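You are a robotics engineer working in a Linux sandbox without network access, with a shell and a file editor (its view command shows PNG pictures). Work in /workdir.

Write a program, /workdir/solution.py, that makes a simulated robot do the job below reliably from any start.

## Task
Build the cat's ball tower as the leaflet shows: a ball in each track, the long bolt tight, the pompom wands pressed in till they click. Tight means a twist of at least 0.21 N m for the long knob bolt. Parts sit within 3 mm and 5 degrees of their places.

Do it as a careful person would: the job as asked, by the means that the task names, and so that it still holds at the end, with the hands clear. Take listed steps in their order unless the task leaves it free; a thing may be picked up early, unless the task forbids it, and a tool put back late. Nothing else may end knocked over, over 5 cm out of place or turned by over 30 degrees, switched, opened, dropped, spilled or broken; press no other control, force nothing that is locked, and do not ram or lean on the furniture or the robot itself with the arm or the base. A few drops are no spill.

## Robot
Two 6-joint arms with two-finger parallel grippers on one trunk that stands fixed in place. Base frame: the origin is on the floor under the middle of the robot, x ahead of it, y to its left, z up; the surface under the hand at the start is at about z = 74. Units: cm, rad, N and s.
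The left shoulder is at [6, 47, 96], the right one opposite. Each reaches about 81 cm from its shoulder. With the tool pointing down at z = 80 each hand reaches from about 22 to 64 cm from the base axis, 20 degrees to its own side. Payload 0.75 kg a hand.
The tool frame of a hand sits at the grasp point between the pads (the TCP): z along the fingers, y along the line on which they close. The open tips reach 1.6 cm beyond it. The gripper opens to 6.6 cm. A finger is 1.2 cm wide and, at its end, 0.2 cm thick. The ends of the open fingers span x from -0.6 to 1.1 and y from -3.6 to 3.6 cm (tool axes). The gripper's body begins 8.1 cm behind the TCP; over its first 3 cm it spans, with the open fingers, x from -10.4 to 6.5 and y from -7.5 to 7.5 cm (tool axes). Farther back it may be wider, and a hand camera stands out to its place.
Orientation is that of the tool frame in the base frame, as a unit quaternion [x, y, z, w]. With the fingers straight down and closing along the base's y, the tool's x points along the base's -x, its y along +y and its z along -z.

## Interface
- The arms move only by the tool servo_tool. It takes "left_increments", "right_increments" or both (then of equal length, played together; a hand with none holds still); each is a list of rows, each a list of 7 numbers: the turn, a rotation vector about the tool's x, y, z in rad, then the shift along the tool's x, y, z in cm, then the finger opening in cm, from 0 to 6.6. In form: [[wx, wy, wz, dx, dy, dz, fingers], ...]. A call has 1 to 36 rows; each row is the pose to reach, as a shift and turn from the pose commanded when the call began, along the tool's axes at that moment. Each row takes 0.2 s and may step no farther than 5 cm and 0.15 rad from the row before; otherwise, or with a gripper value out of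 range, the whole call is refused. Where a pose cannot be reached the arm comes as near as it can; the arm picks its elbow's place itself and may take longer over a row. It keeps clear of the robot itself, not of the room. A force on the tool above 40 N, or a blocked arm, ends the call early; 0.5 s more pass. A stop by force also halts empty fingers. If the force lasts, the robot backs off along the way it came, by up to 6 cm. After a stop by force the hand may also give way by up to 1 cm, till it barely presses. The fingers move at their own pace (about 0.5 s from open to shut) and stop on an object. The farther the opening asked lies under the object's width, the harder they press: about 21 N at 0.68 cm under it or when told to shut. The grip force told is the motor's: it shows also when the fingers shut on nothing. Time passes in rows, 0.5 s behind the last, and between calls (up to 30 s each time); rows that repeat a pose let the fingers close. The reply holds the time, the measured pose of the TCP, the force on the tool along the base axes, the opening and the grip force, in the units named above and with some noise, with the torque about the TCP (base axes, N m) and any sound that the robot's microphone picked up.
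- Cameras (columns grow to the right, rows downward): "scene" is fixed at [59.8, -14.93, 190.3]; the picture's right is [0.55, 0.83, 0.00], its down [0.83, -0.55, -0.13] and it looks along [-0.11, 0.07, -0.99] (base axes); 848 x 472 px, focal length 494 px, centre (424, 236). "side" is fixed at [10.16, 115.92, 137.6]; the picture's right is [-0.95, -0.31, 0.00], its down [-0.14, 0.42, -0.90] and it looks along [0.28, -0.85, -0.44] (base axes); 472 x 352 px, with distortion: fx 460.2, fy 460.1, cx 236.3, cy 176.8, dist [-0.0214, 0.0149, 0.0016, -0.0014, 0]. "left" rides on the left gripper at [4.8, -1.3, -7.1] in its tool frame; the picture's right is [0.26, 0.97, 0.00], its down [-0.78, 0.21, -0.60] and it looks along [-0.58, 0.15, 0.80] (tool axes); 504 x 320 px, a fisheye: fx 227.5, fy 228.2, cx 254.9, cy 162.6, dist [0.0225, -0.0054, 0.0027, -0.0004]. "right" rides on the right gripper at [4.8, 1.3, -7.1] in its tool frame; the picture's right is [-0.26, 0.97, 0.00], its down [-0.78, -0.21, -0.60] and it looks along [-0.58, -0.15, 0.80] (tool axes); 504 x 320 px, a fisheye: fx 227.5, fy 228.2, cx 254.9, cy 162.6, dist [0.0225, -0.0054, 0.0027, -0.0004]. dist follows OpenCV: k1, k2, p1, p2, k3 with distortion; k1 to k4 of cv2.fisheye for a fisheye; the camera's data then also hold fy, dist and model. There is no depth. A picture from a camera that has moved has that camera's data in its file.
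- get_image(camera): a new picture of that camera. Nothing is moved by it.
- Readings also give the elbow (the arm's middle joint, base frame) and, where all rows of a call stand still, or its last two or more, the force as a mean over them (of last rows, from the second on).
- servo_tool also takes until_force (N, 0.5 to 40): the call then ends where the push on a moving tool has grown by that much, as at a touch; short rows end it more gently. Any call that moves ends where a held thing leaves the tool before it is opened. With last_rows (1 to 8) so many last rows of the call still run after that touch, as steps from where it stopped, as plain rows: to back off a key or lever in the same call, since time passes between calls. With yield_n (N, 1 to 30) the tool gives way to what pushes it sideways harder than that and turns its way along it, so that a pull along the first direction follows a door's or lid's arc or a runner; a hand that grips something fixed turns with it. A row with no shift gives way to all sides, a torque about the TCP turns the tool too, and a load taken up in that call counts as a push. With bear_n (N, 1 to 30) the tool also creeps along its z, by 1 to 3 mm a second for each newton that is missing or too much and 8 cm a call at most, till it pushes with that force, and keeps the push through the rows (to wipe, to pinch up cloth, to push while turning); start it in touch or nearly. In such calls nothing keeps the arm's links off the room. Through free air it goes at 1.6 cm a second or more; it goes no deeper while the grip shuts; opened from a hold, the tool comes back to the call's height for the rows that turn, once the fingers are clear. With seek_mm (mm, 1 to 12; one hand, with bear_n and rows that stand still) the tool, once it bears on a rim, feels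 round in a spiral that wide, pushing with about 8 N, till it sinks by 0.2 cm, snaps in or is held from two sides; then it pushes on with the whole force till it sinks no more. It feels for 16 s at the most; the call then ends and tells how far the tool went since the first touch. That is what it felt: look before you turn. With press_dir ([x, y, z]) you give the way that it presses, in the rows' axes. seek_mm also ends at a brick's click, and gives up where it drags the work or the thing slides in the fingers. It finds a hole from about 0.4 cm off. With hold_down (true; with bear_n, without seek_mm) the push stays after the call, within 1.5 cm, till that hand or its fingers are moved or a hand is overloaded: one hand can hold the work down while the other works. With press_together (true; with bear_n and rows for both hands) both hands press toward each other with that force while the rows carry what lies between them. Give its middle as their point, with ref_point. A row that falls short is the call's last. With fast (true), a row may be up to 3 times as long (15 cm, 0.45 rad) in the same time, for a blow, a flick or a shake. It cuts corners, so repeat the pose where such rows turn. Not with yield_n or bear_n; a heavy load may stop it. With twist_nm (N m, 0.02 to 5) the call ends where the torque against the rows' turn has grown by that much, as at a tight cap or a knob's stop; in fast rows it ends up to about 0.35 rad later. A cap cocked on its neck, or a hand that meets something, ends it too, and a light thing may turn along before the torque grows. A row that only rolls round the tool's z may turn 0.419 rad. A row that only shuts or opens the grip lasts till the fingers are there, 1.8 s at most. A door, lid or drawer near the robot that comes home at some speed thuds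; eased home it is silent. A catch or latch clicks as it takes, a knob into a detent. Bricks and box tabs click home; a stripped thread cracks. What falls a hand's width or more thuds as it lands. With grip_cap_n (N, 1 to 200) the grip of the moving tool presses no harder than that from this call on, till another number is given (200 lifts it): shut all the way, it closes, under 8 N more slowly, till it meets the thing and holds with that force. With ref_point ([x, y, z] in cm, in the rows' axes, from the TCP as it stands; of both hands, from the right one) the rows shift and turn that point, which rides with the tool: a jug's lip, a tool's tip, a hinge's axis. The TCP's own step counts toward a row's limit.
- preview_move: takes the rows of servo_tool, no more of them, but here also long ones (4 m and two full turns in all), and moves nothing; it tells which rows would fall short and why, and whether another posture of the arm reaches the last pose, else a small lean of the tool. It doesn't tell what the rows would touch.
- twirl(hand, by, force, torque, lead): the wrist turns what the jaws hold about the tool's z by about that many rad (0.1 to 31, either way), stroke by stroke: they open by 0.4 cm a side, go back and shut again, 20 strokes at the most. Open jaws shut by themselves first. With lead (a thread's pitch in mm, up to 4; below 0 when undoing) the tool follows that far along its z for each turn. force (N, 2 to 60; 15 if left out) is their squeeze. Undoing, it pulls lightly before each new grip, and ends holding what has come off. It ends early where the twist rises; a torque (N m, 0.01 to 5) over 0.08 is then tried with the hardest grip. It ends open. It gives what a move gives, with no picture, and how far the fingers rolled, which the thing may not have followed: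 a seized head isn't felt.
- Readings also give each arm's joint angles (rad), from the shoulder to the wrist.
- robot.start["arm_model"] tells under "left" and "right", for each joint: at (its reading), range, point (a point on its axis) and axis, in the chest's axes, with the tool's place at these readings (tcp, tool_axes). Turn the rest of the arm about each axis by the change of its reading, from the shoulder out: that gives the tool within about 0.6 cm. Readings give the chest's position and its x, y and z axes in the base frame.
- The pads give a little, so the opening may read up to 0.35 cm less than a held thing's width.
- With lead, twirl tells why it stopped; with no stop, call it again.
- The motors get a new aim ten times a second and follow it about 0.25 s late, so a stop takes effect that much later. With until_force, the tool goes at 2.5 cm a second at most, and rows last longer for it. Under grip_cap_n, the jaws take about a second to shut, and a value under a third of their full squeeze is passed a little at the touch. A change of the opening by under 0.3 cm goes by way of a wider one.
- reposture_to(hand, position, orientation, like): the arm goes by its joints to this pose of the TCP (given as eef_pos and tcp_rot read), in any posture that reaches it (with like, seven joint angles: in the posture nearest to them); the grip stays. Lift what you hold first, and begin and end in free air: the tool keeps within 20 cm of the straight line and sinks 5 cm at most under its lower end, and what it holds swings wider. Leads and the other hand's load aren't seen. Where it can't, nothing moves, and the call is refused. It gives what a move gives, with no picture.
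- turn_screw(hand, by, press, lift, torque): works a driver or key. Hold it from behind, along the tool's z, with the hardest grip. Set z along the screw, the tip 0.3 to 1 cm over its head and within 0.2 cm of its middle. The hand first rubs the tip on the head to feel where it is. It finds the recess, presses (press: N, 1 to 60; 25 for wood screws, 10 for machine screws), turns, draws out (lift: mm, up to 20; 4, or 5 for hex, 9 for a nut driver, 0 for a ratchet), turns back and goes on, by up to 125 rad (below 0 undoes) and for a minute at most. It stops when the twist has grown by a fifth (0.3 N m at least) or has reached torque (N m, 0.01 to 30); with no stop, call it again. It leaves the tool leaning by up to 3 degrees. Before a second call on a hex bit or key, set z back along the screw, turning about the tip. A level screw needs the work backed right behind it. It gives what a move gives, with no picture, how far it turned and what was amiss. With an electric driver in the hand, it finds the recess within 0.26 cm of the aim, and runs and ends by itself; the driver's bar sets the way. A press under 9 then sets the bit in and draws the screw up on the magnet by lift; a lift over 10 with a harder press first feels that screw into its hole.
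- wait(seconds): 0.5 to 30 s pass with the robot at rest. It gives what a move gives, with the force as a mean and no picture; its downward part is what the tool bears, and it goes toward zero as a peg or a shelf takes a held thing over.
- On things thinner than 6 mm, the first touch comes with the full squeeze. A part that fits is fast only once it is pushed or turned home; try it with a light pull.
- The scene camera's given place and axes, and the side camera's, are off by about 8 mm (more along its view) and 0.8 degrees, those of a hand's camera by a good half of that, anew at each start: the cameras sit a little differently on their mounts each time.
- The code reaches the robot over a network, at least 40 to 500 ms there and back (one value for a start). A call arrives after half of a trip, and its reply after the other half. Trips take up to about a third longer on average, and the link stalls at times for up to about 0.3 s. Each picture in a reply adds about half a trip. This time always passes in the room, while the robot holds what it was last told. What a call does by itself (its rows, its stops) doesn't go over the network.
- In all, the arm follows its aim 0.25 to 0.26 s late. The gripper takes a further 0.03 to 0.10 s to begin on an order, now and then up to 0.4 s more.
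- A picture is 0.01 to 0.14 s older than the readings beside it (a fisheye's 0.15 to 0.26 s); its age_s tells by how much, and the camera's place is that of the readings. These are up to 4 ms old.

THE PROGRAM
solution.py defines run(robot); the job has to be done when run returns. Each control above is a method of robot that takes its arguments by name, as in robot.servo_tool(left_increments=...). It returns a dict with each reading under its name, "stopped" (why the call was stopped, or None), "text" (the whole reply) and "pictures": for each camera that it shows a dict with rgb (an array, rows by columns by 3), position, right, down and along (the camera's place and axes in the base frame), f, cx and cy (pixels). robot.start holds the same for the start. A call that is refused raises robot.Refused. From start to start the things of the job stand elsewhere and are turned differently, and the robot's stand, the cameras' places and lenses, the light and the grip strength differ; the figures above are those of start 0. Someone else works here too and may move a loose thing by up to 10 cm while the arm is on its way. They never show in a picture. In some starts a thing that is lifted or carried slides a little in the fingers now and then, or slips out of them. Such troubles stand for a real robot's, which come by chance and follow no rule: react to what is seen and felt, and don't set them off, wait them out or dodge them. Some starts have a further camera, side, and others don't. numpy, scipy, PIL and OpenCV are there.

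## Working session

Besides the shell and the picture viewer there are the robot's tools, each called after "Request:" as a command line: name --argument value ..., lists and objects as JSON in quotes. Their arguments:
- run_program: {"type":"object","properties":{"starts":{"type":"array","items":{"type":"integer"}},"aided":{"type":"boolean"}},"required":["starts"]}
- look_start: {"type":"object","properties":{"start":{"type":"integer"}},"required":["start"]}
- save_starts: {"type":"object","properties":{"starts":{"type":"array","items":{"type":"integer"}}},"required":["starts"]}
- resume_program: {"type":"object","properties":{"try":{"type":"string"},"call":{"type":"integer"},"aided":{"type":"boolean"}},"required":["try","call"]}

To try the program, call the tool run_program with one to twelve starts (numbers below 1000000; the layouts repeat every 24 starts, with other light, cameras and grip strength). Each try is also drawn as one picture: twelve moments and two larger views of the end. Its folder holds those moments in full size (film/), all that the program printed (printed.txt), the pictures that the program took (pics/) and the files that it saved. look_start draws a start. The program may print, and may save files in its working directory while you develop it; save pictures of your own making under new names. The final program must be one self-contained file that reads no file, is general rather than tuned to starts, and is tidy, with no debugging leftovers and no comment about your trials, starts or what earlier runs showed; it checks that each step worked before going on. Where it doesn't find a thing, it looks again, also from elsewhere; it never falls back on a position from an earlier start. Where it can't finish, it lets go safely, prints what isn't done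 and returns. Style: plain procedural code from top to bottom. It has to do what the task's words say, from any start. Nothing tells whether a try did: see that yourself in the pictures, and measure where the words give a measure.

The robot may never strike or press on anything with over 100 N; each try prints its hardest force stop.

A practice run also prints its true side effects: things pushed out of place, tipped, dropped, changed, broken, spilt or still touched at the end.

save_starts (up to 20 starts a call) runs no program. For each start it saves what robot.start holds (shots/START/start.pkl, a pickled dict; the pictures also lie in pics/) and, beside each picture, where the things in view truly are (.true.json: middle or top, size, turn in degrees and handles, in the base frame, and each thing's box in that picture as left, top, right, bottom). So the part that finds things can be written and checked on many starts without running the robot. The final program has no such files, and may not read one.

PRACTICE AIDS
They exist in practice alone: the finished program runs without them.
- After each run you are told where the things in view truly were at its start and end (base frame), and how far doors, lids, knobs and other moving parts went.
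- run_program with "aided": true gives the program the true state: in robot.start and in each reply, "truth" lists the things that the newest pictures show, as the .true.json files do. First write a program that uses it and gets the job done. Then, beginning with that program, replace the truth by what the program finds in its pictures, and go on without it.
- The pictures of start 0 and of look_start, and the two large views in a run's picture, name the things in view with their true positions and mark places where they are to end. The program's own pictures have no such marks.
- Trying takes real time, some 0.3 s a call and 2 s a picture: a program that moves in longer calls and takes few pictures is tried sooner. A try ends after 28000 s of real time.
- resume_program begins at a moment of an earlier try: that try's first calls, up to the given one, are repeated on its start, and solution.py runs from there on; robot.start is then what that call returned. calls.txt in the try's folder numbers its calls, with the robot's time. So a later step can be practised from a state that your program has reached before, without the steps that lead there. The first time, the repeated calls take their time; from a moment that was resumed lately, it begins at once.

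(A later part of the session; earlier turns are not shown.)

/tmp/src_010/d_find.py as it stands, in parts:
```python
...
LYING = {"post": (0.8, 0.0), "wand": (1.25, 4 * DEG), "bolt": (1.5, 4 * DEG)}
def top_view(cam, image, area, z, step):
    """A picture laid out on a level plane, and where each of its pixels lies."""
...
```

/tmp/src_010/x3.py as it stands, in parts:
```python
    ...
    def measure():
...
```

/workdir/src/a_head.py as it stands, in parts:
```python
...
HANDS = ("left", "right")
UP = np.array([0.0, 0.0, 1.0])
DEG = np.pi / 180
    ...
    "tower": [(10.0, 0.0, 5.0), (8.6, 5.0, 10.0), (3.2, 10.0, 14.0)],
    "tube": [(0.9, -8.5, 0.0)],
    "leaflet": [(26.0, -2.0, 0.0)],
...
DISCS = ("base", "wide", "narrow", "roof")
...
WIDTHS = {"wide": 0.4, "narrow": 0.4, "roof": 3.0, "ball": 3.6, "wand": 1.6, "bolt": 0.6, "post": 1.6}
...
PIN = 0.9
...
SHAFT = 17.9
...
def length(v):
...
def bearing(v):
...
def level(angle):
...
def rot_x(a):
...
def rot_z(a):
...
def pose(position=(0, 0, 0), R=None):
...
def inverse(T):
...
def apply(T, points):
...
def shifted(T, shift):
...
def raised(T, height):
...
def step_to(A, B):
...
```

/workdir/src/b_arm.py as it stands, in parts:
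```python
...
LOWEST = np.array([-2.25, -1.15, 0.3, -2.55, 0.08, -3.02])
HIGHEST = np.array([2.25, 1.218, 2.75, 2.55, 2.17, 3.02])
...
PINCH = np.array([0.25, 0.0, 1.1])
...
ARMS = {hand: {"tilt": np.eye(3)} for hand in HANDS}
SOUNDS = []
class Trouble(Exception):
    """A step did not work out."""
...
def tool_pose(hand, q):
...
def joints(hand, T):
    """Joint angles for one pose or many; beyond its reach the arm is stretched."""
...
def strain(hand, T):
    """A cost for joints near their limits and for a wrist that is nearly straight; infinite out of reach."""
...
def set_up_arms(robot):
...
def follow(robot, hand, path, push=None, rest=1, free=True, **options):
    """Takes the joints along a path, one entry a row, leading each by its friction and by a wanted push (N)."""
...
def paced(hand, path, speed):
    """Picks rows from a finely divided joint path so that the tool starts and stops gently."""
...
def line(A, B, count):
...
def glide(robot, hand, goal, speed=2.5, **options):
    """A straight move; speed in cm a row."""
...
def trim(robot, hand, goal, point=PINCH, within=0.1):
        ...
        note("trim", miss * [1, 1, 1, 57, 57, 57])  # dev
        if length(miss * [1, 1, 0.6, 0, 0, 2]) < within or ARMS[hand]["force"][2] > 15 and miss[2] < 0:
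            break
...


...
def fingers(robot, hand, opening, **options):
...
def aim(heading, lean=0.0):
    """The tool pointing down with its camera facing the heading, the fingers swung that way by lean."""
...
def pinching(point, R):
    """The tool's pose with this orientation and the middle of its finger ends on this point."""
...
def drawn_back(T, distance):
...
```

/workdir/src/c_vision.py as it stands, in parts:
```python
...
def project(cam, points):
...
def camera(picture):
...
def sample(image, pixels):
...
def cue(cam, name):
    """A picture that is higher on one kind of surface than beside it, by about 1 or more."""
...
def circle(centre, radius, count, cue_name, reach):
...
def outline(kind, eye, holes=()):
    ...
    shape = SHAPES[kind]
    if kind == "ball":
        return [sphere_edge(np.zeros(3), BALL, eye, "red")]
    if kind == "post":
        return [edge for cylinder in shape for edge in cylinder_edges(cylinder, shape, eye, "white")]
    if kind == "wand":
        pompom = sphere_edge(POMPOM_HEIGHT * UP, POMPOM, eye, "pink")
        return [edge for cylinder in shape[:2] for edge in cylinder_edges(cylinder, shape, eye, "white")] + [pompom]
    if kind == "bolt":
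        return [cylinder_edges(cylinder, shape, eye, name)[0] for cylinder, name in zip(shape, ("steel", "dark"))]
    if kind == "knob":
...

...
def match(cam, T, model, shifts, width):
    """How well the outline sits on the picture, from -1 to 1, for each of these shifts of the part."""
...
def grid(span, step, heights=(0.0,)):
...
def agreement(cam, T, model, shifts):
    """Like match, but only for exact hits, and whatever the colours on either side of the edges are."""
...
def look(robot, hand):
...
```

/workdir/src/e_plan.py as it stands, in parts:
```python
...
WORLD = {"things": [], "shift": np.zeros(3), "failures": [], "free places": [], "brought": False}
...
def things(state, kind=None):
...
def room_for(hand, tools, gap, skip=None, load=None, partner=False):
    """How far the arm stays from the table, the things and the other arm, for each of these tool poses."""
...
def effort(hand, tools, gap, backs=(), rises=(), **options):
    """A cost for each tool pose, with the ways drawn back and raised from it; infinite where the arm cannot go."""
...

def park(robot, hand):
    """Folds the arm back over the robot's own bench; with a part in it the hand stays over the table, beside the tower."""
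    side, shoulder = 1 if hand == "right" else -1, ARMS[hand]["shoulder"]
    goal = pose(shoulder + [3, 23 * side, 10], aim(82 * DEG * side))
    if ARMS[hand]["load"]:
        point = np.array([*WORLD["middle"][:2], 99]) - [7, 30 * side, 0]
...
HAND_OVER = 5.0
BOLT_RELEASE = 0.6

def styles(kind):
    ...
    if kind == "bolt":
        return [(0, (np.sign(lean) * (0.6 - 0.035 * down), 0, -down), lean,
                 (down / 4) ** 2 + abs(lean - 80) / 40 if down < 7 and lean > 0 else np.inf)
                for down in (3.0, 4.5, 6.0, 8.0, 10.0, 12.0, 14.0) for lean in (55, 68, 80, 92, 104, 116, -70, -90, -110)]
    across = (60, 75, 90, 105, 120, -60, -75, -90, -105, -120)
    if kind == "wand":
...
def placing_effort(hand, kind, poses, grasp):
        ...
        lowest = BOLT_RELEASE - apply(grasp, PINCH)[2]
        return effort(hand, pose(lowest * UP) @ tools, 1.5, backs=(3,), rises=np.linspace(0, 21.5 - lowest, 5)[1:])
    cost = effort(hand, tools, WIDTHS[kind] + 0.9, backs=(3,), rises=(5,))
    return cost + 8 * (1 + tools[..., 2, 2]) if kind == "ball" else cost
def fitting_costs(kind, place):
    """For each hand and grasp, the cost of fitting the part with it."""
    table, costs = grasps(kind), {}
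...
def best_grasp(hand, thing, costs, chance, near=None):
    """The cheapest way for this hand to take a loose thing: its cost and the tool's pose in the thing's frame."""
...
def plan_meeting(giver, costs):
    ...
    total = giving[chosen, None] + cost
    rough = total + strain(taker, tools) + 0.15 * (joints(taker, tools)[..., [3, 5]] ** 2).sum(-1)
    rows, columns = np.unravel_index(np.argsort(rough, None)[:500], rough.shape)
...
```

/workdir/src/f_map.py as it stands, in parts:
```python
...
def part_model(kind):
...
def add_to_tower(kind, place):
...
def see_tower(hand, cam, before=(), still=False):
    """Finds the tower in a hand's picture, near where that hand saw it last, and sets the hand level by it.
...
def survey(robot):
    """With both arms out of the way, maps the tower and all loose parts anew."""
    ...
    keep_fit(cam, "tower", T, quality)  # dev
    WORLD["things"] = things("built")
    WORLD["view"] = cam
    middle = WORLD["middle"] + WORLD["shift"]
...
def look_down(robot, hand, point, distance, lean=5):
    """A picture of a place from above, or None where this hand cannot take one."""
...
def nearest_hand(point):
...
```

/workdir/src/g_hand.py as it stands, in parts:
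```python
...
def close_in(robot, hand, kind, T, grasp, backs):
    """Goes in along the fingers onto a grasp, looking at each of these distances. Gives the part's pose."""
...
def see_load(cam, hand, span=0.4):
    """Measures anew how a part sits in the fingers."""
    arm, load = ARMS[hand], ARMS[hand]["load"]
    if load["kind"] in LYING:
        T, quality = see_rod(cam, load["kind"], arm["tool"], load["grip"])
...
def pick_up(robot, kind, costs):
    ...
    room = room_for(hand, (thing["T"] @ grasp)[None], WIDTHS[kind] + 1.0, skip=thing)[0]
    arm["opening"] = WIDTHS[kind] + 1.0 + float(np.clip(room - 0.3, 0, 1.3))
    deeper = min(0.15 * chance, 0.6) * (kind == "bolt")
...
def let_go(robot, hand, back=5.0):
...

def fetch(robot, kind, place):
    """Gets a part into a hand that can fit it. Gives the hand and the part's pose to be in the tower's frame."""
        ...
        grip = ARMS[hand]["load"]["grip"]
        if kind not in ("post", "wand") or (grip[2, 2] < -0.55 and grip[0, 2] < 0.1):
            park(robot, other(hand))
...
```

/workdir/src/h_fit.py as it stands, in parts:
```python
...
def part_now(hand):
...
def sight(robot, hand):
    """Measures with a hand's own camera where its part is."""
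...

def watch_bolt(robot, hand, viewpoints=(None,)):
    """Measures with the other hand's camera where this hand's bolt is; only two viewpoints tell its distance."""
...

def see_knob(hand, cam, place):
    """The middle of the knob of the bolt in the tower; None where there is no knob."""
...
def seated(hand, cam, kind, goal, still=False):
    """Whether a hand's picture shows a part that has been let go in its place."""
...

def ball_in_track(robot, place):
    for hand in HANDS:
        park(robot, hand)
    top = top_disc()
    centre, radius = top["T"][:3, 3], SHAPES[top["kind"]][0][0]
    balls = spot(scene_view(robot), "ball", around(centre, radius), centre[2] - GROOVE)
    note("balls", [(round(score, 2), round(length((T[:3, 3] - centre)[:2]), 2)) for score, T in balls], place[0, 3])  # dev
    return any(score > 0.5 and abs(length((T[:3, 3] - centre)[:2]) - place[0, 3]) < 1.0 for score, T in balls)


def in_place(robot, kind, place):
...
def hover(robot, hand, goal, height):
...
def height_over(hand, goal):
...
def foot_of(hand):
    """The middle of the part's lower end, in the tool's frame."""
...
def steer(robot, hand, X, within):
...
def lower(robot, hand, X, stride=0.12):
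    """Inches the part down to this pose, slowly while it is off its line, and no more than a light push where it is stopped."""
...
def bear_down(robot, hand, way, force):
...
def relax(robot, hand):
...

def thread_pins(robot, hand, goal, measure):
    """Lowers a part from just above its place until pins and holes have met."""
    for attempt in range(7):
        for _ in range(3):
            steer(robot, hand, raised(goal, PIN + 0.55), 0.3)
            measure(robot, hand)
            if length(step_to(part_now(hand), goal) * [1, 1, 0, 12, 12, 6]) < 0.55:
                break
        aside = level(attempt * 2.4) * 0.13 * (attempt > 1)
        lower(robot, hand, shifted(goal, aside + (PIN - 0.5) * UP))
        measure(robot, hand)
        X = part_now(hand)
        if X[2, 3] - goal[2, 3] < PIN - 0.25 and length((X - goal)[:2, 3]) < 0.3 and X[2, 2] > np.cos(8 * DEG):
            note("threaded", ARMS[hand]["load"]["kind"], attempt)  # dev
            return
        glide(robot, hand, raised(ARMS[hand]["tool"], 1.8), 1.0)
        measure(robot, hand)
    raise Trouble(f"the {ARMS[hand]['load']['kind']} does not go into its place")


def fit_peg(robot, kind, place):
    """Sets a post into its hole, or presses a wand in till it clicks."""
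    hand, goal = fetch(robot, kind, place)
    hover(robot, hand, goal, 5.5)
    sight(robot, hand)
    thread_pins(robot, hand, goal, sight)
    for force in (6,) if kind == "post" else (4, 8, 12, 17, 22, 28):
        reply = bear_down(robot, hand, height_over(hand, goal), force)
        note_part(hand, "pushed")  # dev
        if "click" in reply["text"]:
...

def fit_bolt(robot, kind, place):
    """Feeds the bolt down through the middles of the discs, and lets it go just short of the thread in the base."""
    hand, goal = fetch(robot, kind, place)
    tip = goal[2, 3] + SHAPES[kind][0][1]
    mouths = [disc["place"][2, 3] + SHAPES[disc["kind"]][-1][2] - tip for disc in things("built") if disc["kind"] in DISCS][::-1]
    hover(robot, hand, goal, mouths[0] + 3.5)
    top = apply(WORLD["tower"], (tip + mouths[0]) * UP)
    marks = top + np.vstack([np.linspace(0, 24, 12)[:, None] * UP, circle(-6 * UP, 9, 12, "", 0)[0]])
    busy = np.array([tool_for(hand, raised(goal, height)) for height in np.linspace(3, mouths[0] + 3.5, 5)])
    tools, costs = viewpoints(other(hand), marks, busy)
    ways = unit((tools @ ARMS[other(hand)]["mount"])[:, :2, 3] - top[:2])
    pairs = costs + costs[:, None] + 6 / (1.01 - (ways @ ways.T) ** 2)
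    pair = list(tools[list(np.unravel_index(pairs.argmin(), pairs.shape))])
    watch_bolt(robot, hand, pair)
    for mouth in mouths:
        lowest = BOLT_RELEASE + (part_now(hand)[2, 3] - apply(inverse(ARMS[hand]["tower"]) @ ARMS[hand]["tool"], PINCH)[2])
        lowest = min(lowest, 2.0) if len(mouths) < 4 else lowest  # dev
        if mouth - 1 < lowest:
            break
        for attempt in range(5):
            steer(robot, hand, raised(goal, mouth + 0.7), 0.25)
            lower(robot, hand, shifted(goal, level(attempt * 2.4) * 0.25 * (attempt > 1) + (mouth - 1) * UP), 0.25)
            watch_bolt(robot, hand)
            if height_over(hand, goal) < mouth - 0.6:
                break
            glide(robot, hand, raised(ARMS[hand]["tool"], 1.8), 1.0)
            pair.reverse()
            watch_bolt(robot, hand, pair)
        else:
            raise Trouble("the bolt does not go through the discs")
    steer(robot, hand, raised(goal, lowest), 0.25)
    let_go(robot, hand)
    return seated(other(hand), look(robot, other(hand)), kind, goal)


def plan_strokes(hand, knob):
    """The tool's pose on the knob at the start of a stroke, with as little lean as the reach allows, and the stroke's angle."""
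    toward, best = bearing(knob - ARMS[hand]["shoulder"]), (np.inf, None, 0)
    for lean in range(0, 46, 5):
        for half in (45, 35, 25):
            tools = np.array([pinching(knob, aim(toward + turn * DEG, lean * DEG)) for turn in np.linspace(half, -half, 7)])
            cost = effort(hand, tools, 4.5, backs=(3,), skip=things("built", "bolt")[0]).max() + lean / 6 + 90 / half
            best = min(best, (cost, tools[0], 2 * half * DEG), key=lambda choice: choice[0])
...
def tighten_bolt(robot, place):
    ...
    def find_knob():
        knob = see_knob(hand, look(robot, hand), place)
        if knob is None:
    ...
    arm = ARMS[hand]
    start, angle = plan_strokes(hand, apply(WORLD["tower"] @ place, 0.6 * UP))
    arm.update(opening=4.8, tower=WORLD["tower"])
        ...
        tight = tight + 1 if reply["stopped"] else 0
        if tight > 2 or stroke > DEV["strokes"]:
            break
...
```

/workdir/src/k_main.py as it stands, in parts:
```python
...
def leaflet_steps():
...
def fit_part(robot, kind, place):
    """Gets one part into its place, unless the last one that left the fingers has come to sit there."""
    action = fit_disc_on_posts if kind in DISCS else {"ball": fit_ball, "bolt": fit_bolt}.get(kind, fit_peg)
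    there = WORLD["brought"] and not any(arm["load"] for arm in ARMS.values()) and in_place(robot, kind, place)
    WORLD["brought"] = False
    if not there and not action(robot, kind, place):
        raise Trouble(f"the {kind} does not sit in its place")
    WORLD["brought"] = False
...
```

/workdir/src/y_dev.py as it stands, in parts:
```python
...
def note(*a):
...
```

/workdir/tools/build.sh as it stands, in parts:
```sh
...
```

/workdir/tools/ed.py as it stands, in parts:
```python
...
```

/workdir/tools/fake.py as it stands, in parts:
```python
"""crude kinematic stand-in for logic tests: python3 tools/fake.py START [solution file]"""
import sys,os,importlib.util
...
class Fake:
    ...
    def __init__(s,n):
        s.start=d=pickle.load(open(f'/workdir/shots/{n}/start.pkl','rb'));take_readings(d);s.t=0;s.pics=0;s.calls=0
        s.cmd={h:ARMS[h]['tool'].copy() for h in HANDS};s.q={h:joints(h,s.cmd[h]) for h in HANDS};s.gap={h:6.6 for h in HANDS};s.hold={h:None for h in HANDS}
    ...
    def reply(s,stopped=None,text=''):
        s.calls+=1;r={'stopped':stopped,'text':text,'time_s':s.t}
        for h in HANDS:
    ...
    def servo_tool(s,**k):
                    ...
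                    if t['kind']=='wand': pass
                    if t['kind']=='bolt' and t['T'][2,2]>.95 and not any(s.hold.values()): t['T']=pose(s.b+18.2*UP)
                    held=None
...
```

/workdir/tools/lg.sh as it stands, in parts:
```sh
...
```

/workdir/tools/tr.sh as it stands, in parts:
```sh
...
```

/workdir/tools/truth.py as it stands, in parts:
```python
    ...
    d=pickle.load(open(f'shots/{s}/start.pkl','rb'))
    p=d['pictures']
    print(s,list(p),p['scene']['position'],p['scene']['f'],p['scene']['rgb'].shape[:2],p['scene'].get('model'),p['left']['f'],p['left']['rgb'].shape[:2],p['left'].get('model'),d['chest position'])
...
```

```bash
cd /workdir && cat > tools/t.py <<'E'
import sys; sys.path.insert(0,'tools')
from ed import *
sub('b','ARMS[hand]["force"][2] > 15 and','ARMS[hand]["force"][2] > 12 and')
# ---- planning
redo('e','route','''
def route(hand, start, goal):
    """By how much the way between two poses lacks room, and its joint path, over the lowest height that keeps clear."""
    arm = ARMS[hand]
    best = (np.inf, None)
    for height in (0, 84, 89, 94, 100, 106, 112, 119):
        up, down = (joints(hand, line(T, raised(T, max(height - T[2, 3], 0)), 10)) for T in (start, goal))
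        path = np.vstack([up, np.linspace(up[-1], down[-1], 30), down[::-1]])
        path = np.clip(ndimage.uniform_filter1d(np.pad(path, ((2, 2), (0, 0)), "edge"), 5, 0, mode="nearest"), LOWEST, HIGHEST)
        tools = np.array([tool_pose(hand, q) for q in path])
        room = room_for(hand, tools, max(arm["gap"], arm["opening"]), load=arm["load"])
        ends = [room[k] + 0.25 * length(tools[:, :3, 3] - tools[k, :3, 3]) - 0.4 for k in (0, -1)]
        lack = (np.minimum(np.min(ends, 0), 3.0) - room).max()
        if lack < best[0] - 0.1:
            best = (lack, path)
        if lack <= 0:
            break
    if best[0] > 0: note("route", hand, height, best[0])  # dev
    return best


def home(hand):
    """The arm folded back over the robot's own bench; with a part in it the hand stays over the table, beside the tower."""
    side, shoulder = 1 if hand == "right" else -1, ARMS[hand]["shoulder"]
    if not ARMS[hand]["load"]:
        return pose(shoulder + [3, 23 * side, 10], aim(82 * DEG * side))
    point = np.array([*WORLD["middle"][:2], 99]) - [7, 30 * side, 0]
    return pose(point, aim(bearing(point - shoulder), (55 if ARMS[hand]["load"]["kind"] == "bolt" else 15) * DEG))
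''')
redo('e','travel','''
def travel(robot, hand, goal):
    """A move through free air, by way of the arm's home if the direct way is too tight."""
    arm = ARMS[hand]
    lack, path = route(hand, arm["tool"], goal)
    if lack > 1:
        lacks, legs = zip(route(hand, arm["tool"], home(hand)), route(hand, home(hand), goal))
        if max(lacks) < lack - 0.5:
            path = np.vstack(legs)
    follow(robot, hand, paced(hand, path, 3.2 if arm["load"] else 4.4))
''')
redo('e','park','''
def park(robot, hand):
    if length((ARMS[hand]["tool"] - home(hand))[:3, 3]) > 3:
        travel(robot, hand, home(hand))
''')
sub('e','''        return [(0, (np.sign(lean) * (0.6 - 0.035 * down), 0, -down), lean,
                 (down / 4) ** 2 + abs(lean - 80) / 40 if down < 7 and lean > 0 else np.inf)
                for down in (3.0, 4.5, 6.0, 8.0, 10.0, 12.0, 14.0) for lean in (55, 68, 80, 92, 104, 116, -70, -90, -110)]
''','''        return ([(0, (0.1, 0, -14.3), lean, ((lean - 50) / 8) ** 2) for lean in (52, 58, 64)]
                + [(0, (np.sign(lean) * (0.6 - 0.035 * down), 0, -down), lean, np.inf)
                   for down in (8.0, 6.0, 10.0, 4.5, 12.0, 3.0, 14.0) for lean in (60, 75, 90, 105, 118, -65, -90, -115)])
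''')
sub('e','''        return effort(hand, pose(lowest * UP) @ tools, 1.5, backs=(3,), rises=np.linspace(0, 21.5 - lowest, 5)[1:])
''','''        return effort(hand, pose(lowest * UP) @ tools, 1.5, backs=(4,), rises=(4, 7))
''')
sub('e','''BOLT_RELEASE = 0.6''','''BOLT_RELEASE = 0.4''')
sub('e','''    rough = total + strain(taker, tools) + 0.15''','''    total = total + strain(taker, drawn_back(tools, -2.5)) / 2
    rough = total + strain(taker, tools) + 0.15''')
sub('e','''    """For each hand and grasp, the cost of fitting the part with it."""''','''    """For each hand and grasp, the cost of fitting the part with it."""''')
# ---- hand
sub('g','''    arm["opening"] = WIDTHS[kind] + 1.0 + float(np.clip(room - 0.3, 0, 1.3))''','''    arm["opening"] = WIDTHS[kind] + (0.7 if chance else 1.0 + float(np.clip(room - 0.3, 0, 1.3)))''')
sub('g','''def fetch(robot''','''def sits_well(kind, grip):
    """Whether a part is held so that the hand's camera sees its lower end on the way into a hole."""
    if kind == "bolt":
        return grip[2, 2] < -0.15 and grip[0, 2] < 0 and apply(inverse(grip), PINCH)[2] < -13.3
    return kind not in LYING or grip[2, 2] < -0.55 and grip[0, 2] < 0.1


def fetch(robot''')
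sub('g','''        if kind not in ("post", "wand") or (grip[2, 2] < -0.55 and grip[0, 2] < 0.1):''','''        if sits_well(kind, grip):''')
# ---- fitting
cut('h','watch_bolt')
redo('h','ball_in_track','''
def ball_in_track(robot, place):
    """Whether the scene camera shows a red patch of a ball's size anywhere along the top track."""
    survey(robot)
    patch = np.vstack([0 * UP, level(np.arange(8) * np.pi / 4)])
    centres = np.vstack([circle(place[2, 3] * UP, place[0, 3] + out, 120, "", 0)[0] for out in (-0.5, 0, 0.5)])
    red = sample(cue(WORLD["view"], "red"), project(WORLD["view"], apply(WORLD["tower"], centres[:, None] + patch)))
    note("ball score", np.percentile(red, 30, axis=1).max())  # dev
    return np.percentile(red, 30, axis=1).max() > 1.5
''')
E
python3 tools/t.py; grep -n "heard" runs/011_start{1,4}/log.txt | head; sh tools/lg.sh 011_start4 170 186 170 | grep -v "tilt\|look\|trim"
```

```text
runs/011_start1/log.txt:211:[146 244s]   !! servo_tool {'heard': 'snap'}
runs/011_start1/log.txt:276:[186 315s]   !! servo_tool {'heard': 'snap'}
runs/011_start1/log.txt:506:[394 563s]   !! servo_tool {'heard': 'snap'}
runs/011_start1/log.txt:589:[439 623s]   !! servo_tool {'heard': 'pop'}
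runs/011_start1/log.txt:642:[460 685s]   !! servo_tool {'heard': 'pop'}
runs/011_start4/log.txt:245:[175 251s]   !! servo_tool {'heard': 'snap'}
runs/011_start4/log.txt:308:[211 320s]   !! servo_tool {'heard': 'pop'}
[173 248s] lower 2.0/10.7 0.8/10.8 0.6/9.6 0.8/9.5 1.3/7.1 0.5/7.3 1.3/7.7 0.7/7.1 1.2/5.2 0.7/5.5 2.0/5.9 0.8/5.3 2.5/5.6 0.2/4.7 0.2/4.3 0.4/4.1 0.8/3.3 0.6/2.0
[174 248s]   fit wand q 0.6 [ 47.28 -21.49  81.79] axis [-0.05 -0.07  1.  ] [ 0.    0.32 -0.03  4.65 -0.08  0.24]
[174 248s]   grip [-0.29 -0.1   0.56] [-0.49  0.   -0.87]
[174 248s]   fit tower q 0.77 [ 45.84 -26.34  75.88] axis [-0. -0.  1.] [ 0.03  0.17  0.06  0.16 -0.13 -0.  ]
[174 248s]    part wand foot [2.53 4.59 3.9 ] axis [-3.72 -3.22] yaw 59.48 F [10.6  3.7 -2.8]
[174 248s] threaded wand 0
[175 251s]   !! servo_tool {'heard': 'snap'}
[175 251s]    pushed wand foot [2.57 4.68 3.53] axis [-3.77 -3.49] yaw 59.07 F [-0.1 -1.3 11.7]
[176 252s]    pushed wand foot [2.67 4.8  3.5 ] axis [-3.73 -3.88] yaw 58.33 F [-1.7 -2.9 13.8]
[177 254s]    pushed wand foot [2.72 4.88 3.48] axis [-3.79 -4.32] yaw 57.56 F [ 5.   0.  19.7]
[178 257s]    pushed wand foot [2.75 4.97 3.4 ] axis [-3.59 -4.91] yaw 56.61 F [ 8.4  1.2 24.6]
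[179 259s]    pushed wand foot [2.68 4.97 3.34] axis [-3.42 -5.18] yaw 56.06 F [10.8  2.6 25.2]
[180 262s]    pushed wand foot [2.32 4.9  3.03] axis [-2.66 -5.4 ] yaw 55.25 F [12.6  4.2 26.4]
[182 264s]   fit wand q 0.54 [ 47.   -21.36  81.38] axis [-0.02 -0.1   1.  ] [-0.01 -0.05  0.49 -0.5   0.03 -0.01]
[182 264s]   grip [-0.29 -0.11  0.07] [-0.5  -0.   -0.87]
[182 264s]   fit tower q 0.88 [ 45.49 -26.02  75.89] axis [ 0. -0.  1.] [-0.34  0.34 -0.    0.14  0.01 -0.02]
[182 264s]    part wand foot [2.5  4.44 3.49] axis [-2.35 -4.93] yaw 55.27 F [4.2 1.7 0.1]
[185 267s]   fit tower q 0.87 [ 45.13 -26.26  75.84] axis [0.   0.01 1.  ] [-0.36 -0.23 -0.07 -0.67  0.12  0.02]
[185 267s]   fit wand q 0.44 [2.39 4.15 5.48] axis [ 0.02 -0.02  1.  ] [-0.11 -0.18  0.08  1.04  0.92  0.04]
[185 267s]   fit wand q 0.3 [2.37 4.13 5.75] axis [ 0.01 -0.04  1.  ] [-0.13 -0.21 -0.55  2.34  0.37 -0.09]
[185 267s] seat wand [-0.11 -0.18  0.08] 0.06 0.56 0.44
[185 267s] TROUBLE the wand does not sit in its place
```

```bash
cd /workdir && cat > tools/t.py <<'E'
import sys; sys.path.insert(0,'tools')
from ed import *
sub('a','    "tube": [','    "mast": [(2.3, 0.0, 16.0)],\n    "tube": [')
sub('f','''    WORLD["things"] = things("built")
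    WORLD["view"]''','''    WORLD["things"] = things("built") + things("fixed", "mast")
    WORLD["view"]''')
redo('h','see_knob','''
def see_knob(hand, cam, place, highest):
    """The middle of the knob of the bolt in the tower, up to this height over its place; None where there is no knob."""
    arm, model = ARMS[hand], part_model("knob")
    see_tower(hand, cam, [("knob", arm["tower"] @ raised(place, height), 4) for height in (0, 1)])
    T = arm["tower"] @ place
    shifts = grid(1.2, 0.2, np.arange(-0.4, highest, 0.2))
    shifts = shifts[length(shifts[:, :2]) < 0.35 + 0.06 * shifts[:, 2]]
    shifts = shifts[match(cam, T, model, shifts, 0.3).argmax()] + grid(0.3, 0.06, np.linspace(-0.3, 0.3, 9))
    scores = agreement(cam, T, model, shifts) + match(cam, T, model, shifts, 0.15)
    scores -= length(shifts[:, :2]) / (3 + np.abs(shifts[:, 2]))
    keep_fit(cam, "knob", shifted(T, shifts[scores.argmax()]), scores.max(), T)  # dev
    return T[:3, 3] + shifts[scores.argmax()] if scores.max() > 0.55 else None


def clicked():
    """Whether the present part has been heard to snap in, and not to pop out again."""
    sounds = " ".join(SOUNDS)
    return max(sounds.rfind("snap"), sounds.rfind("click")) > sounds.rfind("pop")
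''')
sub('h','''    if kind == "bolt":
        return see_knob(hand, cam, goal) is not None
    arm = ARMS[hand]
''','''    arm = ARMS[hand]
''')
sub('h','''    if kind == "ball":
        return ball_in_track(robot, place)
''','''    if kind == "wand":
        return clicked()
    if kind in ("ball", "bolt"):
        return (ball_in_track if kind == "ball" else sink_bolt)(robot, place)
''')
redo('h','thread_pins','''
def thread_pins(robot, hand, goal, measure):
    """Lowers a part from just above its place until pins and holes have met."""
    arm, kind, error = ARMS[hand], ARMS[hand]["load"]["kind"], np.zeros(3)
    for attempt in range(8):
        for _ in range(3):
            steer(robot, hand, shifted(goal, (PIN + 0.55) * UP + error), 0.3)
            measure(robot, hand)
            if length(step_to(part_now(hand), shifted(goal, error)) * [1, 1, 0, 12, 12, 6]) < 0.55:
                break
        aside = error + level(attempt * 2.4) * 0.13 * (attempt > 1)
        lower(robot, hand, shifted(goal, aside + (PIN - 0.5) * UP))
        if kind == "wand" and clicked():
            return
        measure(robot, hand)
        X = part_now(hand)
        over = X[2, 3] - goal[2, 3] - PIN
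        if over < -0.25 and length((X - goal)[:2, 3] - error[:2]) < 0.3 and X[2, 2] > np.cos(8 * DEG):
            note("threaded", kind, attempt)  # dev
            return
        if measure is sight:
            # The foot stands on the disc, so what it seems to lack in height is an error along the line of sight.
            way = arm["tower"][:3, :3].T @ arm["tool"][:3, :3] @ (foot_of(hand) - arm["mount"][:3, 3])
            error = 0.7 * np.clip(over * way / min(way[2], -2), -0.5, 0.5) * [1, 1, 0]
            note("  error", error)  # dev
        glide(robot, hand, raised(arm["tool"], 1.8), 1.0)
        measure(robot, hand)
    raise Trouble(f"the {kind} does not go into its place")
''')
redo('h','fit_peg','''
def fit_post(robot, kind, place):
    hand, goal = fetch(robot, kind, place)
    hover(robot, hand, goal, 5.5)
    sight(robot, hand)
    thread_pins(robot, hand, goal, sight)
    bear_down(robot, hand, height_over(hand, goal), 6)
    relax(robot, hand)
    let_go(robot, hand)
    return seated(hand, look(robot, hand), kind, goal)


def fit_wand(robot, kind, place):
    """Sets a wand into its hole and presses it in till it clicks."""
    hand, goal = fetch(robot, kind, place)
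    hover(robot, hand, goal, 5.5)
    sight(robot, hand)
    thread_pins(robot, hand, goal, sight)
    for force in (4, 8, 12, 16):
        if not clicked():
            bear_down(robot, hand, height_over(hand, goal), force)
            note_part(hand, "pushed")  # dev
    relax(robot, hand)
    if not clicked():
        raise Trouble("the wand does not click in")
    let_go(robot, hand)
    seated(hand, look(robot, hand), kind, goal)  # dev
    return clicked()
''')
redo('h','fit_bolt','''
def fit_bolt(robot, kind, place):
    """Feeds the bolt through the roof as far as the fingers can follow, and lets it slide on down."""
    hand, goal = fetch(robot, kind, place)
    hover(robot, hand, goal, SHAFT + 3.5)
    sight(robot, hand)
    thread_pins(robot, hand, raised(goal, SHAFT - PIN), sight)
    lowest = BOLT_RELEASE - apply(inverse(ARMS[hand]["load"]["grip"]), PINCH)[2]
    X = part_now(hand)
    lower(robot, hand, raised(X, lowest - height_over(hand, goal)), 0.25)
    sight(robot, hand)
    if height_over(hand, goal) > SHAFT - 2:
        raise Trouble("the bolt does not go through the roof")
    relax(robot, hand)
    WORLD["things"].append({"kind": "mast", "state": "fixed", "T": WORLD["tower"] @ place})
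    ARMS[hand]["load"] = None
    for opening in (1.0, 5.5):
        fingers(robot, hand, opening)
        look(robot, hand)  # dev
    glide(robot, hand, drawn_back(ARMS[hand]["tool"], 6), 1.8)
    return sink_bolt(robot, place)


def sink_bolt(robot, place):
    """Whether the bolt is down in the tower. Where its tip has caught on a disc, the knob is lifted, centred and let go."""
    hand = nearest_hand(WORLD["tower"][:3, 3])
    arm = ARMS[hand]
    for attempt in range(10):
        cam = look_down(robot, hand, apply(WORLD["tower"], place[:3, 3]), 14, 45)
        knob = cam and see_knob(hand, cam, place, SHAFT - 1)
        seat = apply(arm["tower"], place[:3, 3])
        if knob is None or knob[2] - seat[2] < 2.5:
            WORLD["things"] = [thing for thing in WORLD["things"] if thing["kind"] != "mast"]
            return knob is not None
        note("stuck", knob - seat)  # dev
        start, angle = plan_strokes(hand, knob, things("fixed", "mast"))
        grasp = pinching(0 * UP, rot_z(-angle * (attempt % 2)) @ start[:3, :3])
        travel(robot, hand, drawn_back(pose(knob) @ grasp, 7))
        close_in(robot, hand, "knob", pose(knob), grasp, (0,))
        fingers(robot, hand, 0, grip_cap_n=10)
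        aside = (seat - knob) * [1, 1, 0] + 0.3 * level(attempt * 2.4) * (attempt > 1)
        glide(robot, hand, shifted(arm["tool"], aside + UP), 1.0, free=False)
        fingers(robot, hand, 6.6, grip_cap_n=200)
        glide(robot, hand, drawn_back(arm["tool"], 6), 1.8)
    raise Trouble("the bolt does not go through the discs")
''')
sub('h','def plan_strokes(hand, knob):','def plan_strokes(hand, knob, skip):')
sub('h','skip=things("built", "bolt")[0])','skip=next(iter(skip), None))')
sub('h','apply(WORLD["tower"] @ place, 0.6 * UP))','apply(WORLD["tower"] @ place, 0.6 * UP), things("built", "bolt"))')
sub('h','see_knob(hand, look(robot, hand), place)','see_knob(hand, look(robot, hand), place, 2.0)')
sub('h','if tight > 2 or','if tight > 1 or')
sub('k','''    action = fit_disc_on_posts if kind in DISCS else {"ball": fit_ball, "bolt": fit_bolt}.get(kind, fit_peg)''',
'''    action = {"post": fit_post, "ball": fit_ball, "bolt": fit_bolt, "wand": fit_wand}.get(kind, fit_disc_on_posts)''')
sub('k','''    WORLD["brought"] = False
    add_to_tower''','''    WORLD["brought"] = False
    SOUNDS.clear()
    add_to_tower''')
sub('k','''        arm, load = ARMS[hand], ARMS[hand]["load"]
        if not load and''','''        arm = ARMS[hand]
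        if arm["load"] and arm["load"]["kind"] == "wand" and clicked():
            let_go(robot, hand)
        load = arm["load"]
        if not load and''')
s=open('tools/fake.py').read()
s=s.replace("r={'stopped':stopped,'text':text,","r={'stopped':stopped,'text':text,'heard':'snap' if text else None,").replace("and not any(s.hold.values()): t['T']=pose(s.b+18.2*UP)","and not any(s.hold.values()): s.drops=getattr(s,'drops',0)+1;t['T']=pose(s.b+(18. if s.drops>1 else 28.7)*UP)")
open('tools/fake.py','w').write(s)
E
python3 tools/t.py; cat > src/x5.py <<'E'
def run(robot):
    robot=Spy(robot);DEV['truth']=robot.truth;set_up_arms(robot);done=0
    key=int(round(abs(robot.start['left_eef_pos'][0])*100))
    DEV.update(cap=(200,14)[key//2%2],push=(4,8)[key//4%2],twist=.3,strokes=40);note('key',key,DEV['cap'],DEV['push'])
    try:
        keep_trying(robot,find_base)
        keep_trying(robot,find_holder)
        steps=WORLD['steps']=leaflet_steps()
        for i,(kind,place) in enumerate(steps):
            keep_state(i);keep_trying(robot,fit_part,kind,place)
            if kind=='bolt': keep_state('tighten');keep_trying(robot,tighten_bolt,place)
            done+=1
        for h in HANDS: park(robot,h)
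    except Exception as e: note(traceback.format_exc());print(repr(e)[:100])
    keep_state('end');print('done',done,len(DEV['troubles']))
DEV["patience"]=8
E
sh tools/build.sh src/x5.py; (OMP_NUM_THREADS=1 python3 tools/fake.py 0 & OMP_NUM_THREADS=1 python3 tools/fake.py 3; wait); sh tools/tr.sh /tmp/fake/0 /tmp/fake/3; cat tools/t_plan.py tools/par.sh
```

```text
done 19 1
0 sim 1172s pics 209 calls 539 cpu 171s
Trouble('no post is to be seen')
done 12 9
3 sim 1068s pics 215 calls 410 cpu 173s
== /tmp/fake/0 [714 1120s] STATE 18 [748 1172s] STATE end
[523 818s] set down bolt -45.31
[527 827s] TROUBLE the bolt does not come to sit well in a hand
== /tmp/fake/3 [505 849s] STATE 12 [625 1067s] STATE end
[276 438s] TROUBLE the post has gone from under the hand
[288 467s] TROUBLE the post has gone from under the hand
[294 484s] set down post 0.32
[418 699s] TROUBLE the post has gone from under the hand
[509 859s] TROUBLE the post is not where it was seen
[513 867s] TROUBLE no hand can get at a post
[541 915s] TROUBLE no post is to be seen
[569 966s] TROUBLE no post is to be seen
[597 1017s] TROUBLE no post is to be seen
[625 1067s] TROUBLE no post is to be seen
from fake import *
kinds=sys.argv[1].split(',');lim=float(sys.argv[3]) if len(sys.argv)>3 else 9
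for n in eval(sys.argv[2]):
    f=Fake(n);set_up_arms(f);b=f.b
    for h in HANDS:
        side=1 if h=='right' else -1;ARMS[h]['tool']=pose(ARMS[h]['shoulder']+[3,23*side,10],aim(82*DEG*side))
    loose=[dict(t,state='doubtful' if t['kind']=='tube' else 'loose') for t in f.things[1:]]
    WORLD['things']=loose+[{"kind":"leaflet","state":"fixed","T":pose([b[0]+19.5,b[1],74],rot_y(-75*DEG))@pose([8,0,0])}]
    move_tower(f.things[0]['T']);add_to_tower('base',np.eye(4));out=[];steps=leaflet_steps()
    for i,(k,place) in enumerate(steps):
        if k in kinds and all(kk!=k for kk,_ in steps[:i]):
            costs=fitting_costs(k,place)
            if min(c.min() for c in costs.values())>4: out.append('%s FIT %.1f'%(k,min(c.min() for c in costs.values())))
            for t in things('loose',k):
                c,g,h=min((best_grasp(h,t,costs,0)+(h,) for h in HANDS),key=lambda a:a[0])
                if c>lim: out.append('%s(%.0f,%.0f)%s %.1f %s z%.1f lean%.0f'%(k,*t['T'][:2,3],'L%.0f'%(bearing(-t['T'][:3,2])/DEG)*int(t['T'][2,2]<.5),c,h[0],apply(g,PINCH)[2],np.arccos(-(t['T']@g)[2,2])/DEG))
        if k in DISCS: WORLD['things']=[t for t in WORLD['things'] if t['kind']!=k]
        if k=='roof': WORLD['things']=[t for t in WORLD['things'] if t['state']!='loose' or t['kind'] in('bolt','wand')]
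        add_to_tower(k,place)
    print(n,'b(%.0f,%.0f)'%tuple(b[:2]),' | '.join(out))
# sh tools/par.sh script arg1 [arg3]: runs over the 24 layouts on two cores
export OMP_NUM_THREADS=1; python3 $1 $2 'range(12)' $3 > /tmp/a1 2>&1 & python3 $1 $2 'range(12,24)' $3 > /tmp/a2 2>&1; wait; cat /tmp/a1 /tmp/a2
```

```bash
cd /workdir && sed -i 's|WORLD\[.things.\]=loose+\[|WORLD["things"]=loose+[{"kind":"wall","state":"fixed","T":pose(b-[0,69,0],rot_x(-np.pi/2))},{"kind":"trunk","state":"fixed","T":np.eye(4)},|' tools/t_plan.py && sed -i "s/state='doubtful' if/state='fixed' if/" tools/t_plan.py && sh tools/par.sh tools/t_plan.py ball,bolt,wand,roof,narrow,wide 9; grep -h "pick ball" runs/011_start{3,5,21}/log.txt; sh tools/lg.sh 011_start3 357 364 | grep -v survey; python3 -c "
import sys;sys.path.insert(0,'tools')
from truth import *
for n in (3,5,6,12,15,18,21,22,23): print(n,[(t['centre'],round(float(np.hypot(t['centre'][0]-6,t['centre'][1]-47)),1),round(float(np.hypot(t['centre'][0]-6,t['centre'][1]+47)),1)) for t in truth(n) if t['name']=='cat ball' and t['centre'][0]>52])"
```

```text
0 b(52,-6) 
1 b(52,-1) bolt(65,12)L-74 18.8 l z-3.0 lean39
2 b(48,-16) bolt(65,-24)L-98 15.1 r z-14.0 lean22 | wand(54,-31) 20.1 r z0.6 lean30
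3 b(52,-21) ball(67,-4) 26.5 r z0.2 lean50 | bolt(66,-28)L-92 15.8 r z-6.0 lean20 | wand(72,-34)L-92 inf l z0.6 lean116
4 b(46,-27) wand(54,-76)L116 11.0 r z-0.8 lean4 | wand(26,-25)L139 11.4 r z-0.8 lean19
5 b(50,-11) ball(61,7) 24.1 l z0.0 lean38
6 b(52,-20) bolt(49,-42)L33 9.9 r z-14.3 lean28
7 b(52,-1) 
8 b(52,-11) bolt(64,-44)L132 9.5 r z-4.5 lean4
9 b(52,-21) 
10 b(48,-26) bolt(46,-45)L15 18.0 r z-6.0 lean40
11 b(52,-26) bolt(68,-38)L-99 16.9 r z-14.0 lean30
12 b(52,-11) ball(66,7) 13.1 l z0.0 lean46 | bolt(66,-23)L-74 14.3 r z-10.0 lean20
13 b(47,-26) bolt(54,-29)L-63 13.7 r z-10.0 lean4 | wand(51,-29) inf l z0.6 lean30
14 b(52,-11) bolt(65,-24)L-85 12.6 r z-12.0 lean20
15 b(48,-16) ball(62,1) 11.8 l z0.0 lean46 | bolt(46,-32)L-3 12.5 r z-6.0 lean5
16 b(58,-16) bolt(72,-27)L-83 40.0 r z-3.0 lean30
17 b(48,-21) bolt(44,-19)L-134 20.5 r z-12.0 lean31
18 b(52,-26) ball(67,-8) 9.7 r z0.0 lean46
19 b(48,-6) bolt(61,-17)L-139 18.3 r z-10.0 lean4 | wand(41,-7) inf l z0.6 lean30
20 b(52,-1) 
21 b(52,-16) ball(62,-1) 10.7 r z0.0 lean46 | bolt(69,-19)L-139 24.3 r z-14.0 lean29
22 b(52,-21) ball(66,-5) 11.8 r z0.0 lean46
23 b(48,-16) ball(66,7) 32.5 l z0.2 lean46 | bolt(59,-28)L-149 9.0 r z-14.3 lean28
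[126 193s] pick ball right [50.14 -4.36 76.21] 0.46 lean 15.0 z 0.0 
[338 516s] pick ball right [38.1 -1.2 76.2] 1.03 lean 15.0 z 0.0 
[361 552s] pick ball left [66.76 -3.52 76.21] inf lean 0.0 z 0.0 
[364 558s] pick ball left [66.76 -3.52 76.21] inf lean 0.0 z 0.0 
[366 562s] pick ball left [66.76 -3.52 76.21] inf lean 0.0 z 0.0 
[368 566s] pick ball left [66.76 -3.52 76.21] inf lean 0.0 z 0.0 
[370 570s] pick ball left [66.76 -3.52 76.21] inf lean 0.0 z 0.0 
[371 570s] pick ball left [66.76 -3.53 76.21] inf lean 0.0 z 0.0 
[126 196s] pick ball right [ 34.33 -22.23  76.21] 0.53 lean 0.0 z 0.0 
[330 478s] pick ball right [ 26.52 -18.16  76.23] 0.86 lean 0.0 z 0.0 
[352 513s] pick ball left [62.1   6.41 76.27] 5.51 lean 38.0 z 0.0 
[374 548s] pick ball left [43.52 37.09 76.25] 1.94 lean 0.0 z 0.0 
[159 232s] pick ball right [62.75  0.45 76.21] -8.73 lean 46.0 z 0.25 
[462 622s] pick ball left [32.06 21.9  76.21] 5.1 lean 0.0 z 0.0 
[487 657s] pick ball left [56.59  2.95 76.2 ] 6.78 lean 38.0 z 0.0 
[513 700s] pick ball left [55.33 16.19 76.2 ] 5.54 lean 15.0 z 0.0 
[548 761s] pick ball left [55.36 16.06 76.19] 5.61 lean 15.0 z 0.0 
[357 549s] look 109 scene
[357 549s] balls [(np.float64(0.34), np.float64(8.22)), (np.float64(0.29), np.float64(9.08)), (np.float64(0.28), np.float64(1.17)), (np.float64(0.26), np.float64(8.23)), (np.float64(0.26), np.float64(
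[357 549s] TROUBLE the ball does not sit in its place
[360 552s] look 110 scene
[360 552s]   fit tower q 0.84 [ 52.3  -20.07  76.3 ] axis [-0.01  0.01  1.  ] 
[361 552s] look 111 scene
[361 552s] balls [(np.float64(0.36), np.float64(8.27)), (np.float64(0.31), np.float64(9.08)), (np.float64(0.3), np.float64(0.92)), (np.float64(0.27), np.float64(8.1)), (np.float64(0.27), np.float64(8.
[361 552s] pick ball left [66.76 -3.52 76.21] inf lean 0.0 z 0.0 
[361 552s] TROUBLE no hand can get at a ball
[364 558s] look 112 scene
[364 558s]   fit tower q 0.85 [ 52.3  -20.07  76.3 ] axis [-0.01  0.01  1.  ] 
[364 558s] pick ball left [66.76 -3.52 76.21] inf lean 0.0 z 0.0 
[364 558s] TROUBLE no hand can get at a ball
3 [([66.9, -4.4, 76.7], 79.7, 74.3)]
5 [([61.1, 6.6, 76.7], 68.3, 76.9)]
6 [([61.1, -2.3, 76.7], 73.9, 71.0)]
12 [([66.1, 6.6, 76.7], 72.4, 80.5)]
15 [([61.9, 0.8, 76.7], 72.5, 73.6)]
18 [([67.1, -8.2, 76.7], 82.3, 72.4), ([56.0, -7.7, 76.9], 74.1, 63.6)]
21 [([62.4, -0.8, 76.7], 73.9, 72.9), ([56.0, 2.3, 76.9], 67.1, 70.2)]
22 [([66.2, -5.0, 76.7], 79.5, 73.4)]
23 [([66.0, 6.6, 75.8], 72.3, 80.5), ([54.7, 0.2, 76.7], 67.5, 67.8)]
```

```bash
cd /workdir && cat > tools/t.py <<'E'
from dev import *
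from truth import truth
ims=[]
for n in (2,3,5,13,16,19,21,23):
    d=pickle.load(open(f'shots/{n}/start.pkl','rb'));cam=camera(d['pictures']['scene']);b=[t for t in truth(n) if 'base' in t['name']][0]['centre']
    v,_=top_view(cam,cam['rgb'],[b[0]-26,b[0]+26,b[1]-45,b[1]+32],75.5,.17)
    im=np.ascontiguousarray(v[::-1,::-1,::-1]).astype(np.uint8);cv2.putText(im,str(n),(5,20),0,.7,(0,0,255),2);ims.append(im)
cv2.imwrite('v/a.png',mont(ims,4))
E
python3 tools/t.py
```

```text
(no output)
```

View /workdir/v/a.png

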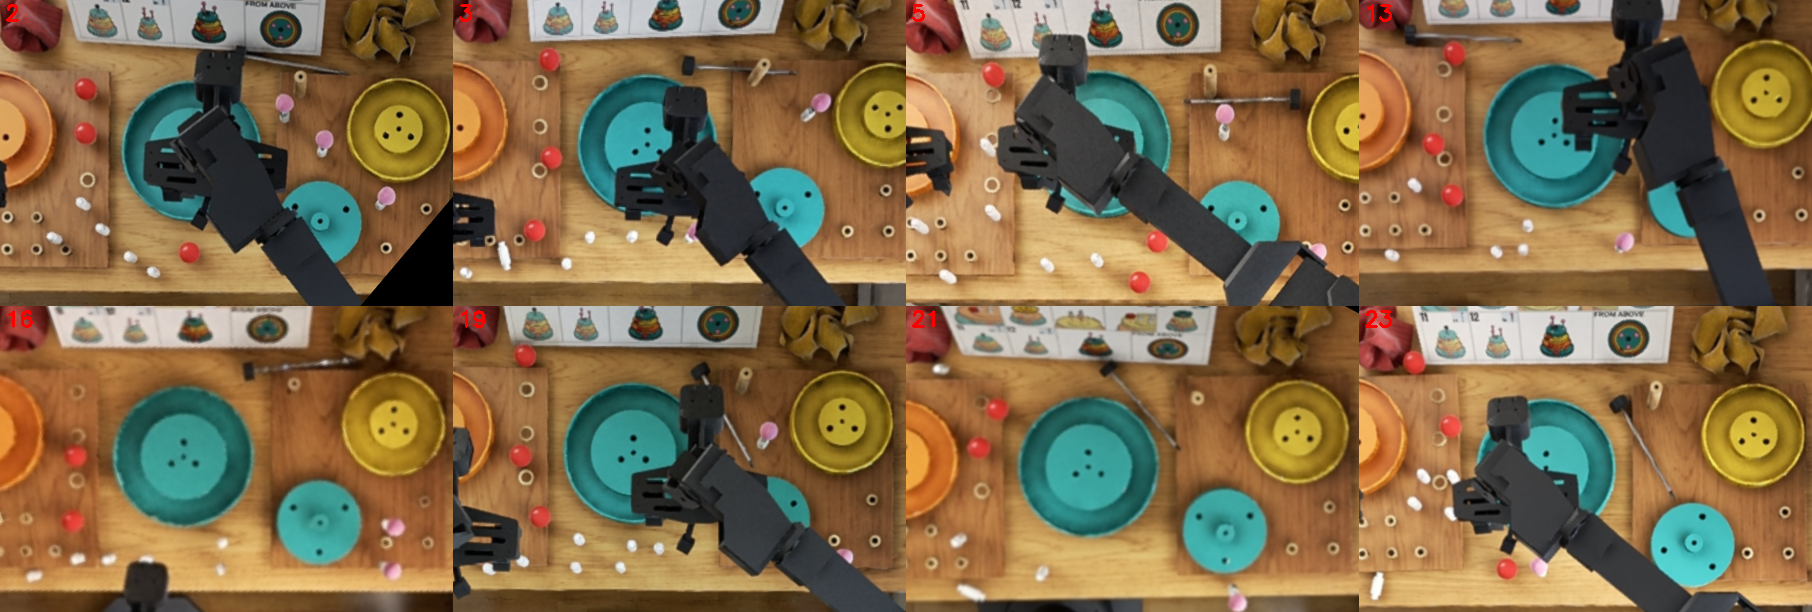

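```bash
cd /workdir && cat >> tools/dev.py <<'E'
def load_state(r,tag=None):
    S=unpickle(rundir(r)+'/states.pkl');s=S[0] if tag is None else [s for s in S if s[2]==tag][0]
    for h in HANDS: ARMS[h].update(s[3][h])
    WORLD.update(s[4]);return s
E
cat > tools/t.py <<'E'
from dev import *
for n in eval(sys.argv[2]):
  for r in sorted(glob.glob(f'runs/011_start{n}')):
    load_state(r);b=WORLD['tower'][:3,3]
    for h in HANDS: ARMS[h]['load']=None;ARMS[h]['tool']=home(h)
    if n in (11,16): WORLD['things']=[t for t in WORLD['things'] if t['kind']!='tube']+[{'kind':'tube','state':'fixed','T':pose([b[0]+11.3,b[1]-18.3,83.4])}]
    WORLD['things']+=[{"kind":"wall","state":"fixed","T":pose(b-[0,69,0],rot_x(-np.pi/2))},{"kind":"trunk","state":"fixed","T":np.eye(4)}]
    steps=leaflet_steps();keep=list(WORLD['things'])
    for k,p in steps[:15]: add_to_tower(k,p)
    WORLD['things']=[t for t in WORLD['things'] if t['state']!='loose' or t['kind'] in('bolt','wand')]
    costs=fitting_costs(*steps[15]);WORLD['things']=keep;t=things('loose','bolt')[0];out=['fit %.1f %.1f'%(costs['left'].min(),costs['right'].min()),'knob',t['T'][:2,3].round(),'tip',apply(t['T'],-18.7*UP)[:2].round()]
    for i,(k,p) in enumerate(steps[:16]):
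        if i in(0,5,10,15):
            c,g,h=min((best_grasp(h,t,costs,0)+(h,) for h in HANDS),key=lambda a:a[0]);out.append('| %.1f %s z%.0f l%.0f'%(c,h[0],apply(g,PINCH)[2],np.arccos(-(t['T']@g)[2,2])/DEG))
        if k in DISCS: WORLD['things']=[t for t in WORLD['things'] if t['kind']!=k]
        if k in('ball','post') and things('loose',k): o=min(things('loose',k),key=lambda o:length((o['T']-t['T'])[:3,3]));WORLD['things']=[x for x in WORLD['things'] if x is not o]
        add_to_tower(k,p)
    print(n,b[:2].round(),*out)
E
sh tools/par.sh tools/t.py x
```

```text
0 [52. -6.] fit 2.3 2.5 knob [ 66. -33.] tip [ 49. -25.] | 9.0 r z-10 l11 | 9.0 r z-10 l11 | 8.4 r z-6 l11 | 8.4 r z-6 l11
1 [52. -0.] fit 2.3 2.3 knob [65. 13.] tip [70. -5.] | 23.6 l z-3 l36 | 24.3 l z-3 l39 | 24.3 l z-3 l39 | 24.3 l z-3 l39
2 [ 48. -16.] fit 6.6 2.6 knob [ 64. -24.] tip [ 62. -43.] | 15.5 r z-14 l21 | 15.5 r z-14 l21 | 15.5 r z-14 l21 | 15.5 r z-14 l21
3 [ 53. -21.] fit inf 2.7 knob [ 66. -28.] tip [ 66. -47.] | 15.6 r z-4 l20 | 16.1 r z-4 l10 | 16.1 r z-4 l10 | 16.1 r z-4 l10
4 [ 47. -26.] fit inf 2.7 knob [ 32. -28.] tip [ 30. -47.] | 4.8 r z-14 l35 | 4.9 r z-14 l35 | 4.9 r z-14 l35 | 4.9 r z-14 l35
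5 [ 51. -12.] fit 4.0 2.5 knob [ 58. -45.] tip [ 59. -26.] | 9.5 r z-3 l11 | 9.5 r z-3 l11 | 9.5 r z-3 l11 | 9.5 r z-3 l11
8 [ 52. -11.] fit 3.9 2.5 knob [ 64. -44.] tip [ 51. -30.] | 9.3 r z-4 l4 | 9.3 r z-4 l4 | 9.1 r z-4 l4 | 9.1 r z-4 l4
9 [ 53. -22.] fit inf 2.6 knob [ 69. -36.] tip [ 53. -45.] | 12.9 r z-12 l4 | 12.9 r z-12 l4 | 12.9 r z-12 l4 | 12.9 r z-12 l4
11 [ 52. -26.] fit inf 2.7 knob [ 67. -38.] tip [ 64. -56.] | 17.2 r z-14 l32 | 17.2 r z-14 l32 | 15.7 r z-14 l29 | 15.7 r z-14 l29
13 [ 48. -27.] fit inf 2.7 knob [65. -3.] tip [ 65. -21.] | 22.7 r z-10 l35 | 21.7 r z-8 l35 | 24.6 r z-6 l35 | 31.6 r z-8 l40
16 [ 58. -16.] fit inf 2.5 knob [ 72. -26.] tip [ 74. -45.] | 32.4 r z-4 l44 | 48.2 r z-10 l40 | 48.2 r z-10 l40 | 48.2 r z-10 l40
21 [ 52. -15.] fit inf 2.6 knob [ 68. -19.] tip [ 54. -31.] | 17.0 r z-3 l32 | 18.8 r z-3 l30 | 20.7 r z-14 l21 | 20.7 r z-14 l21
```

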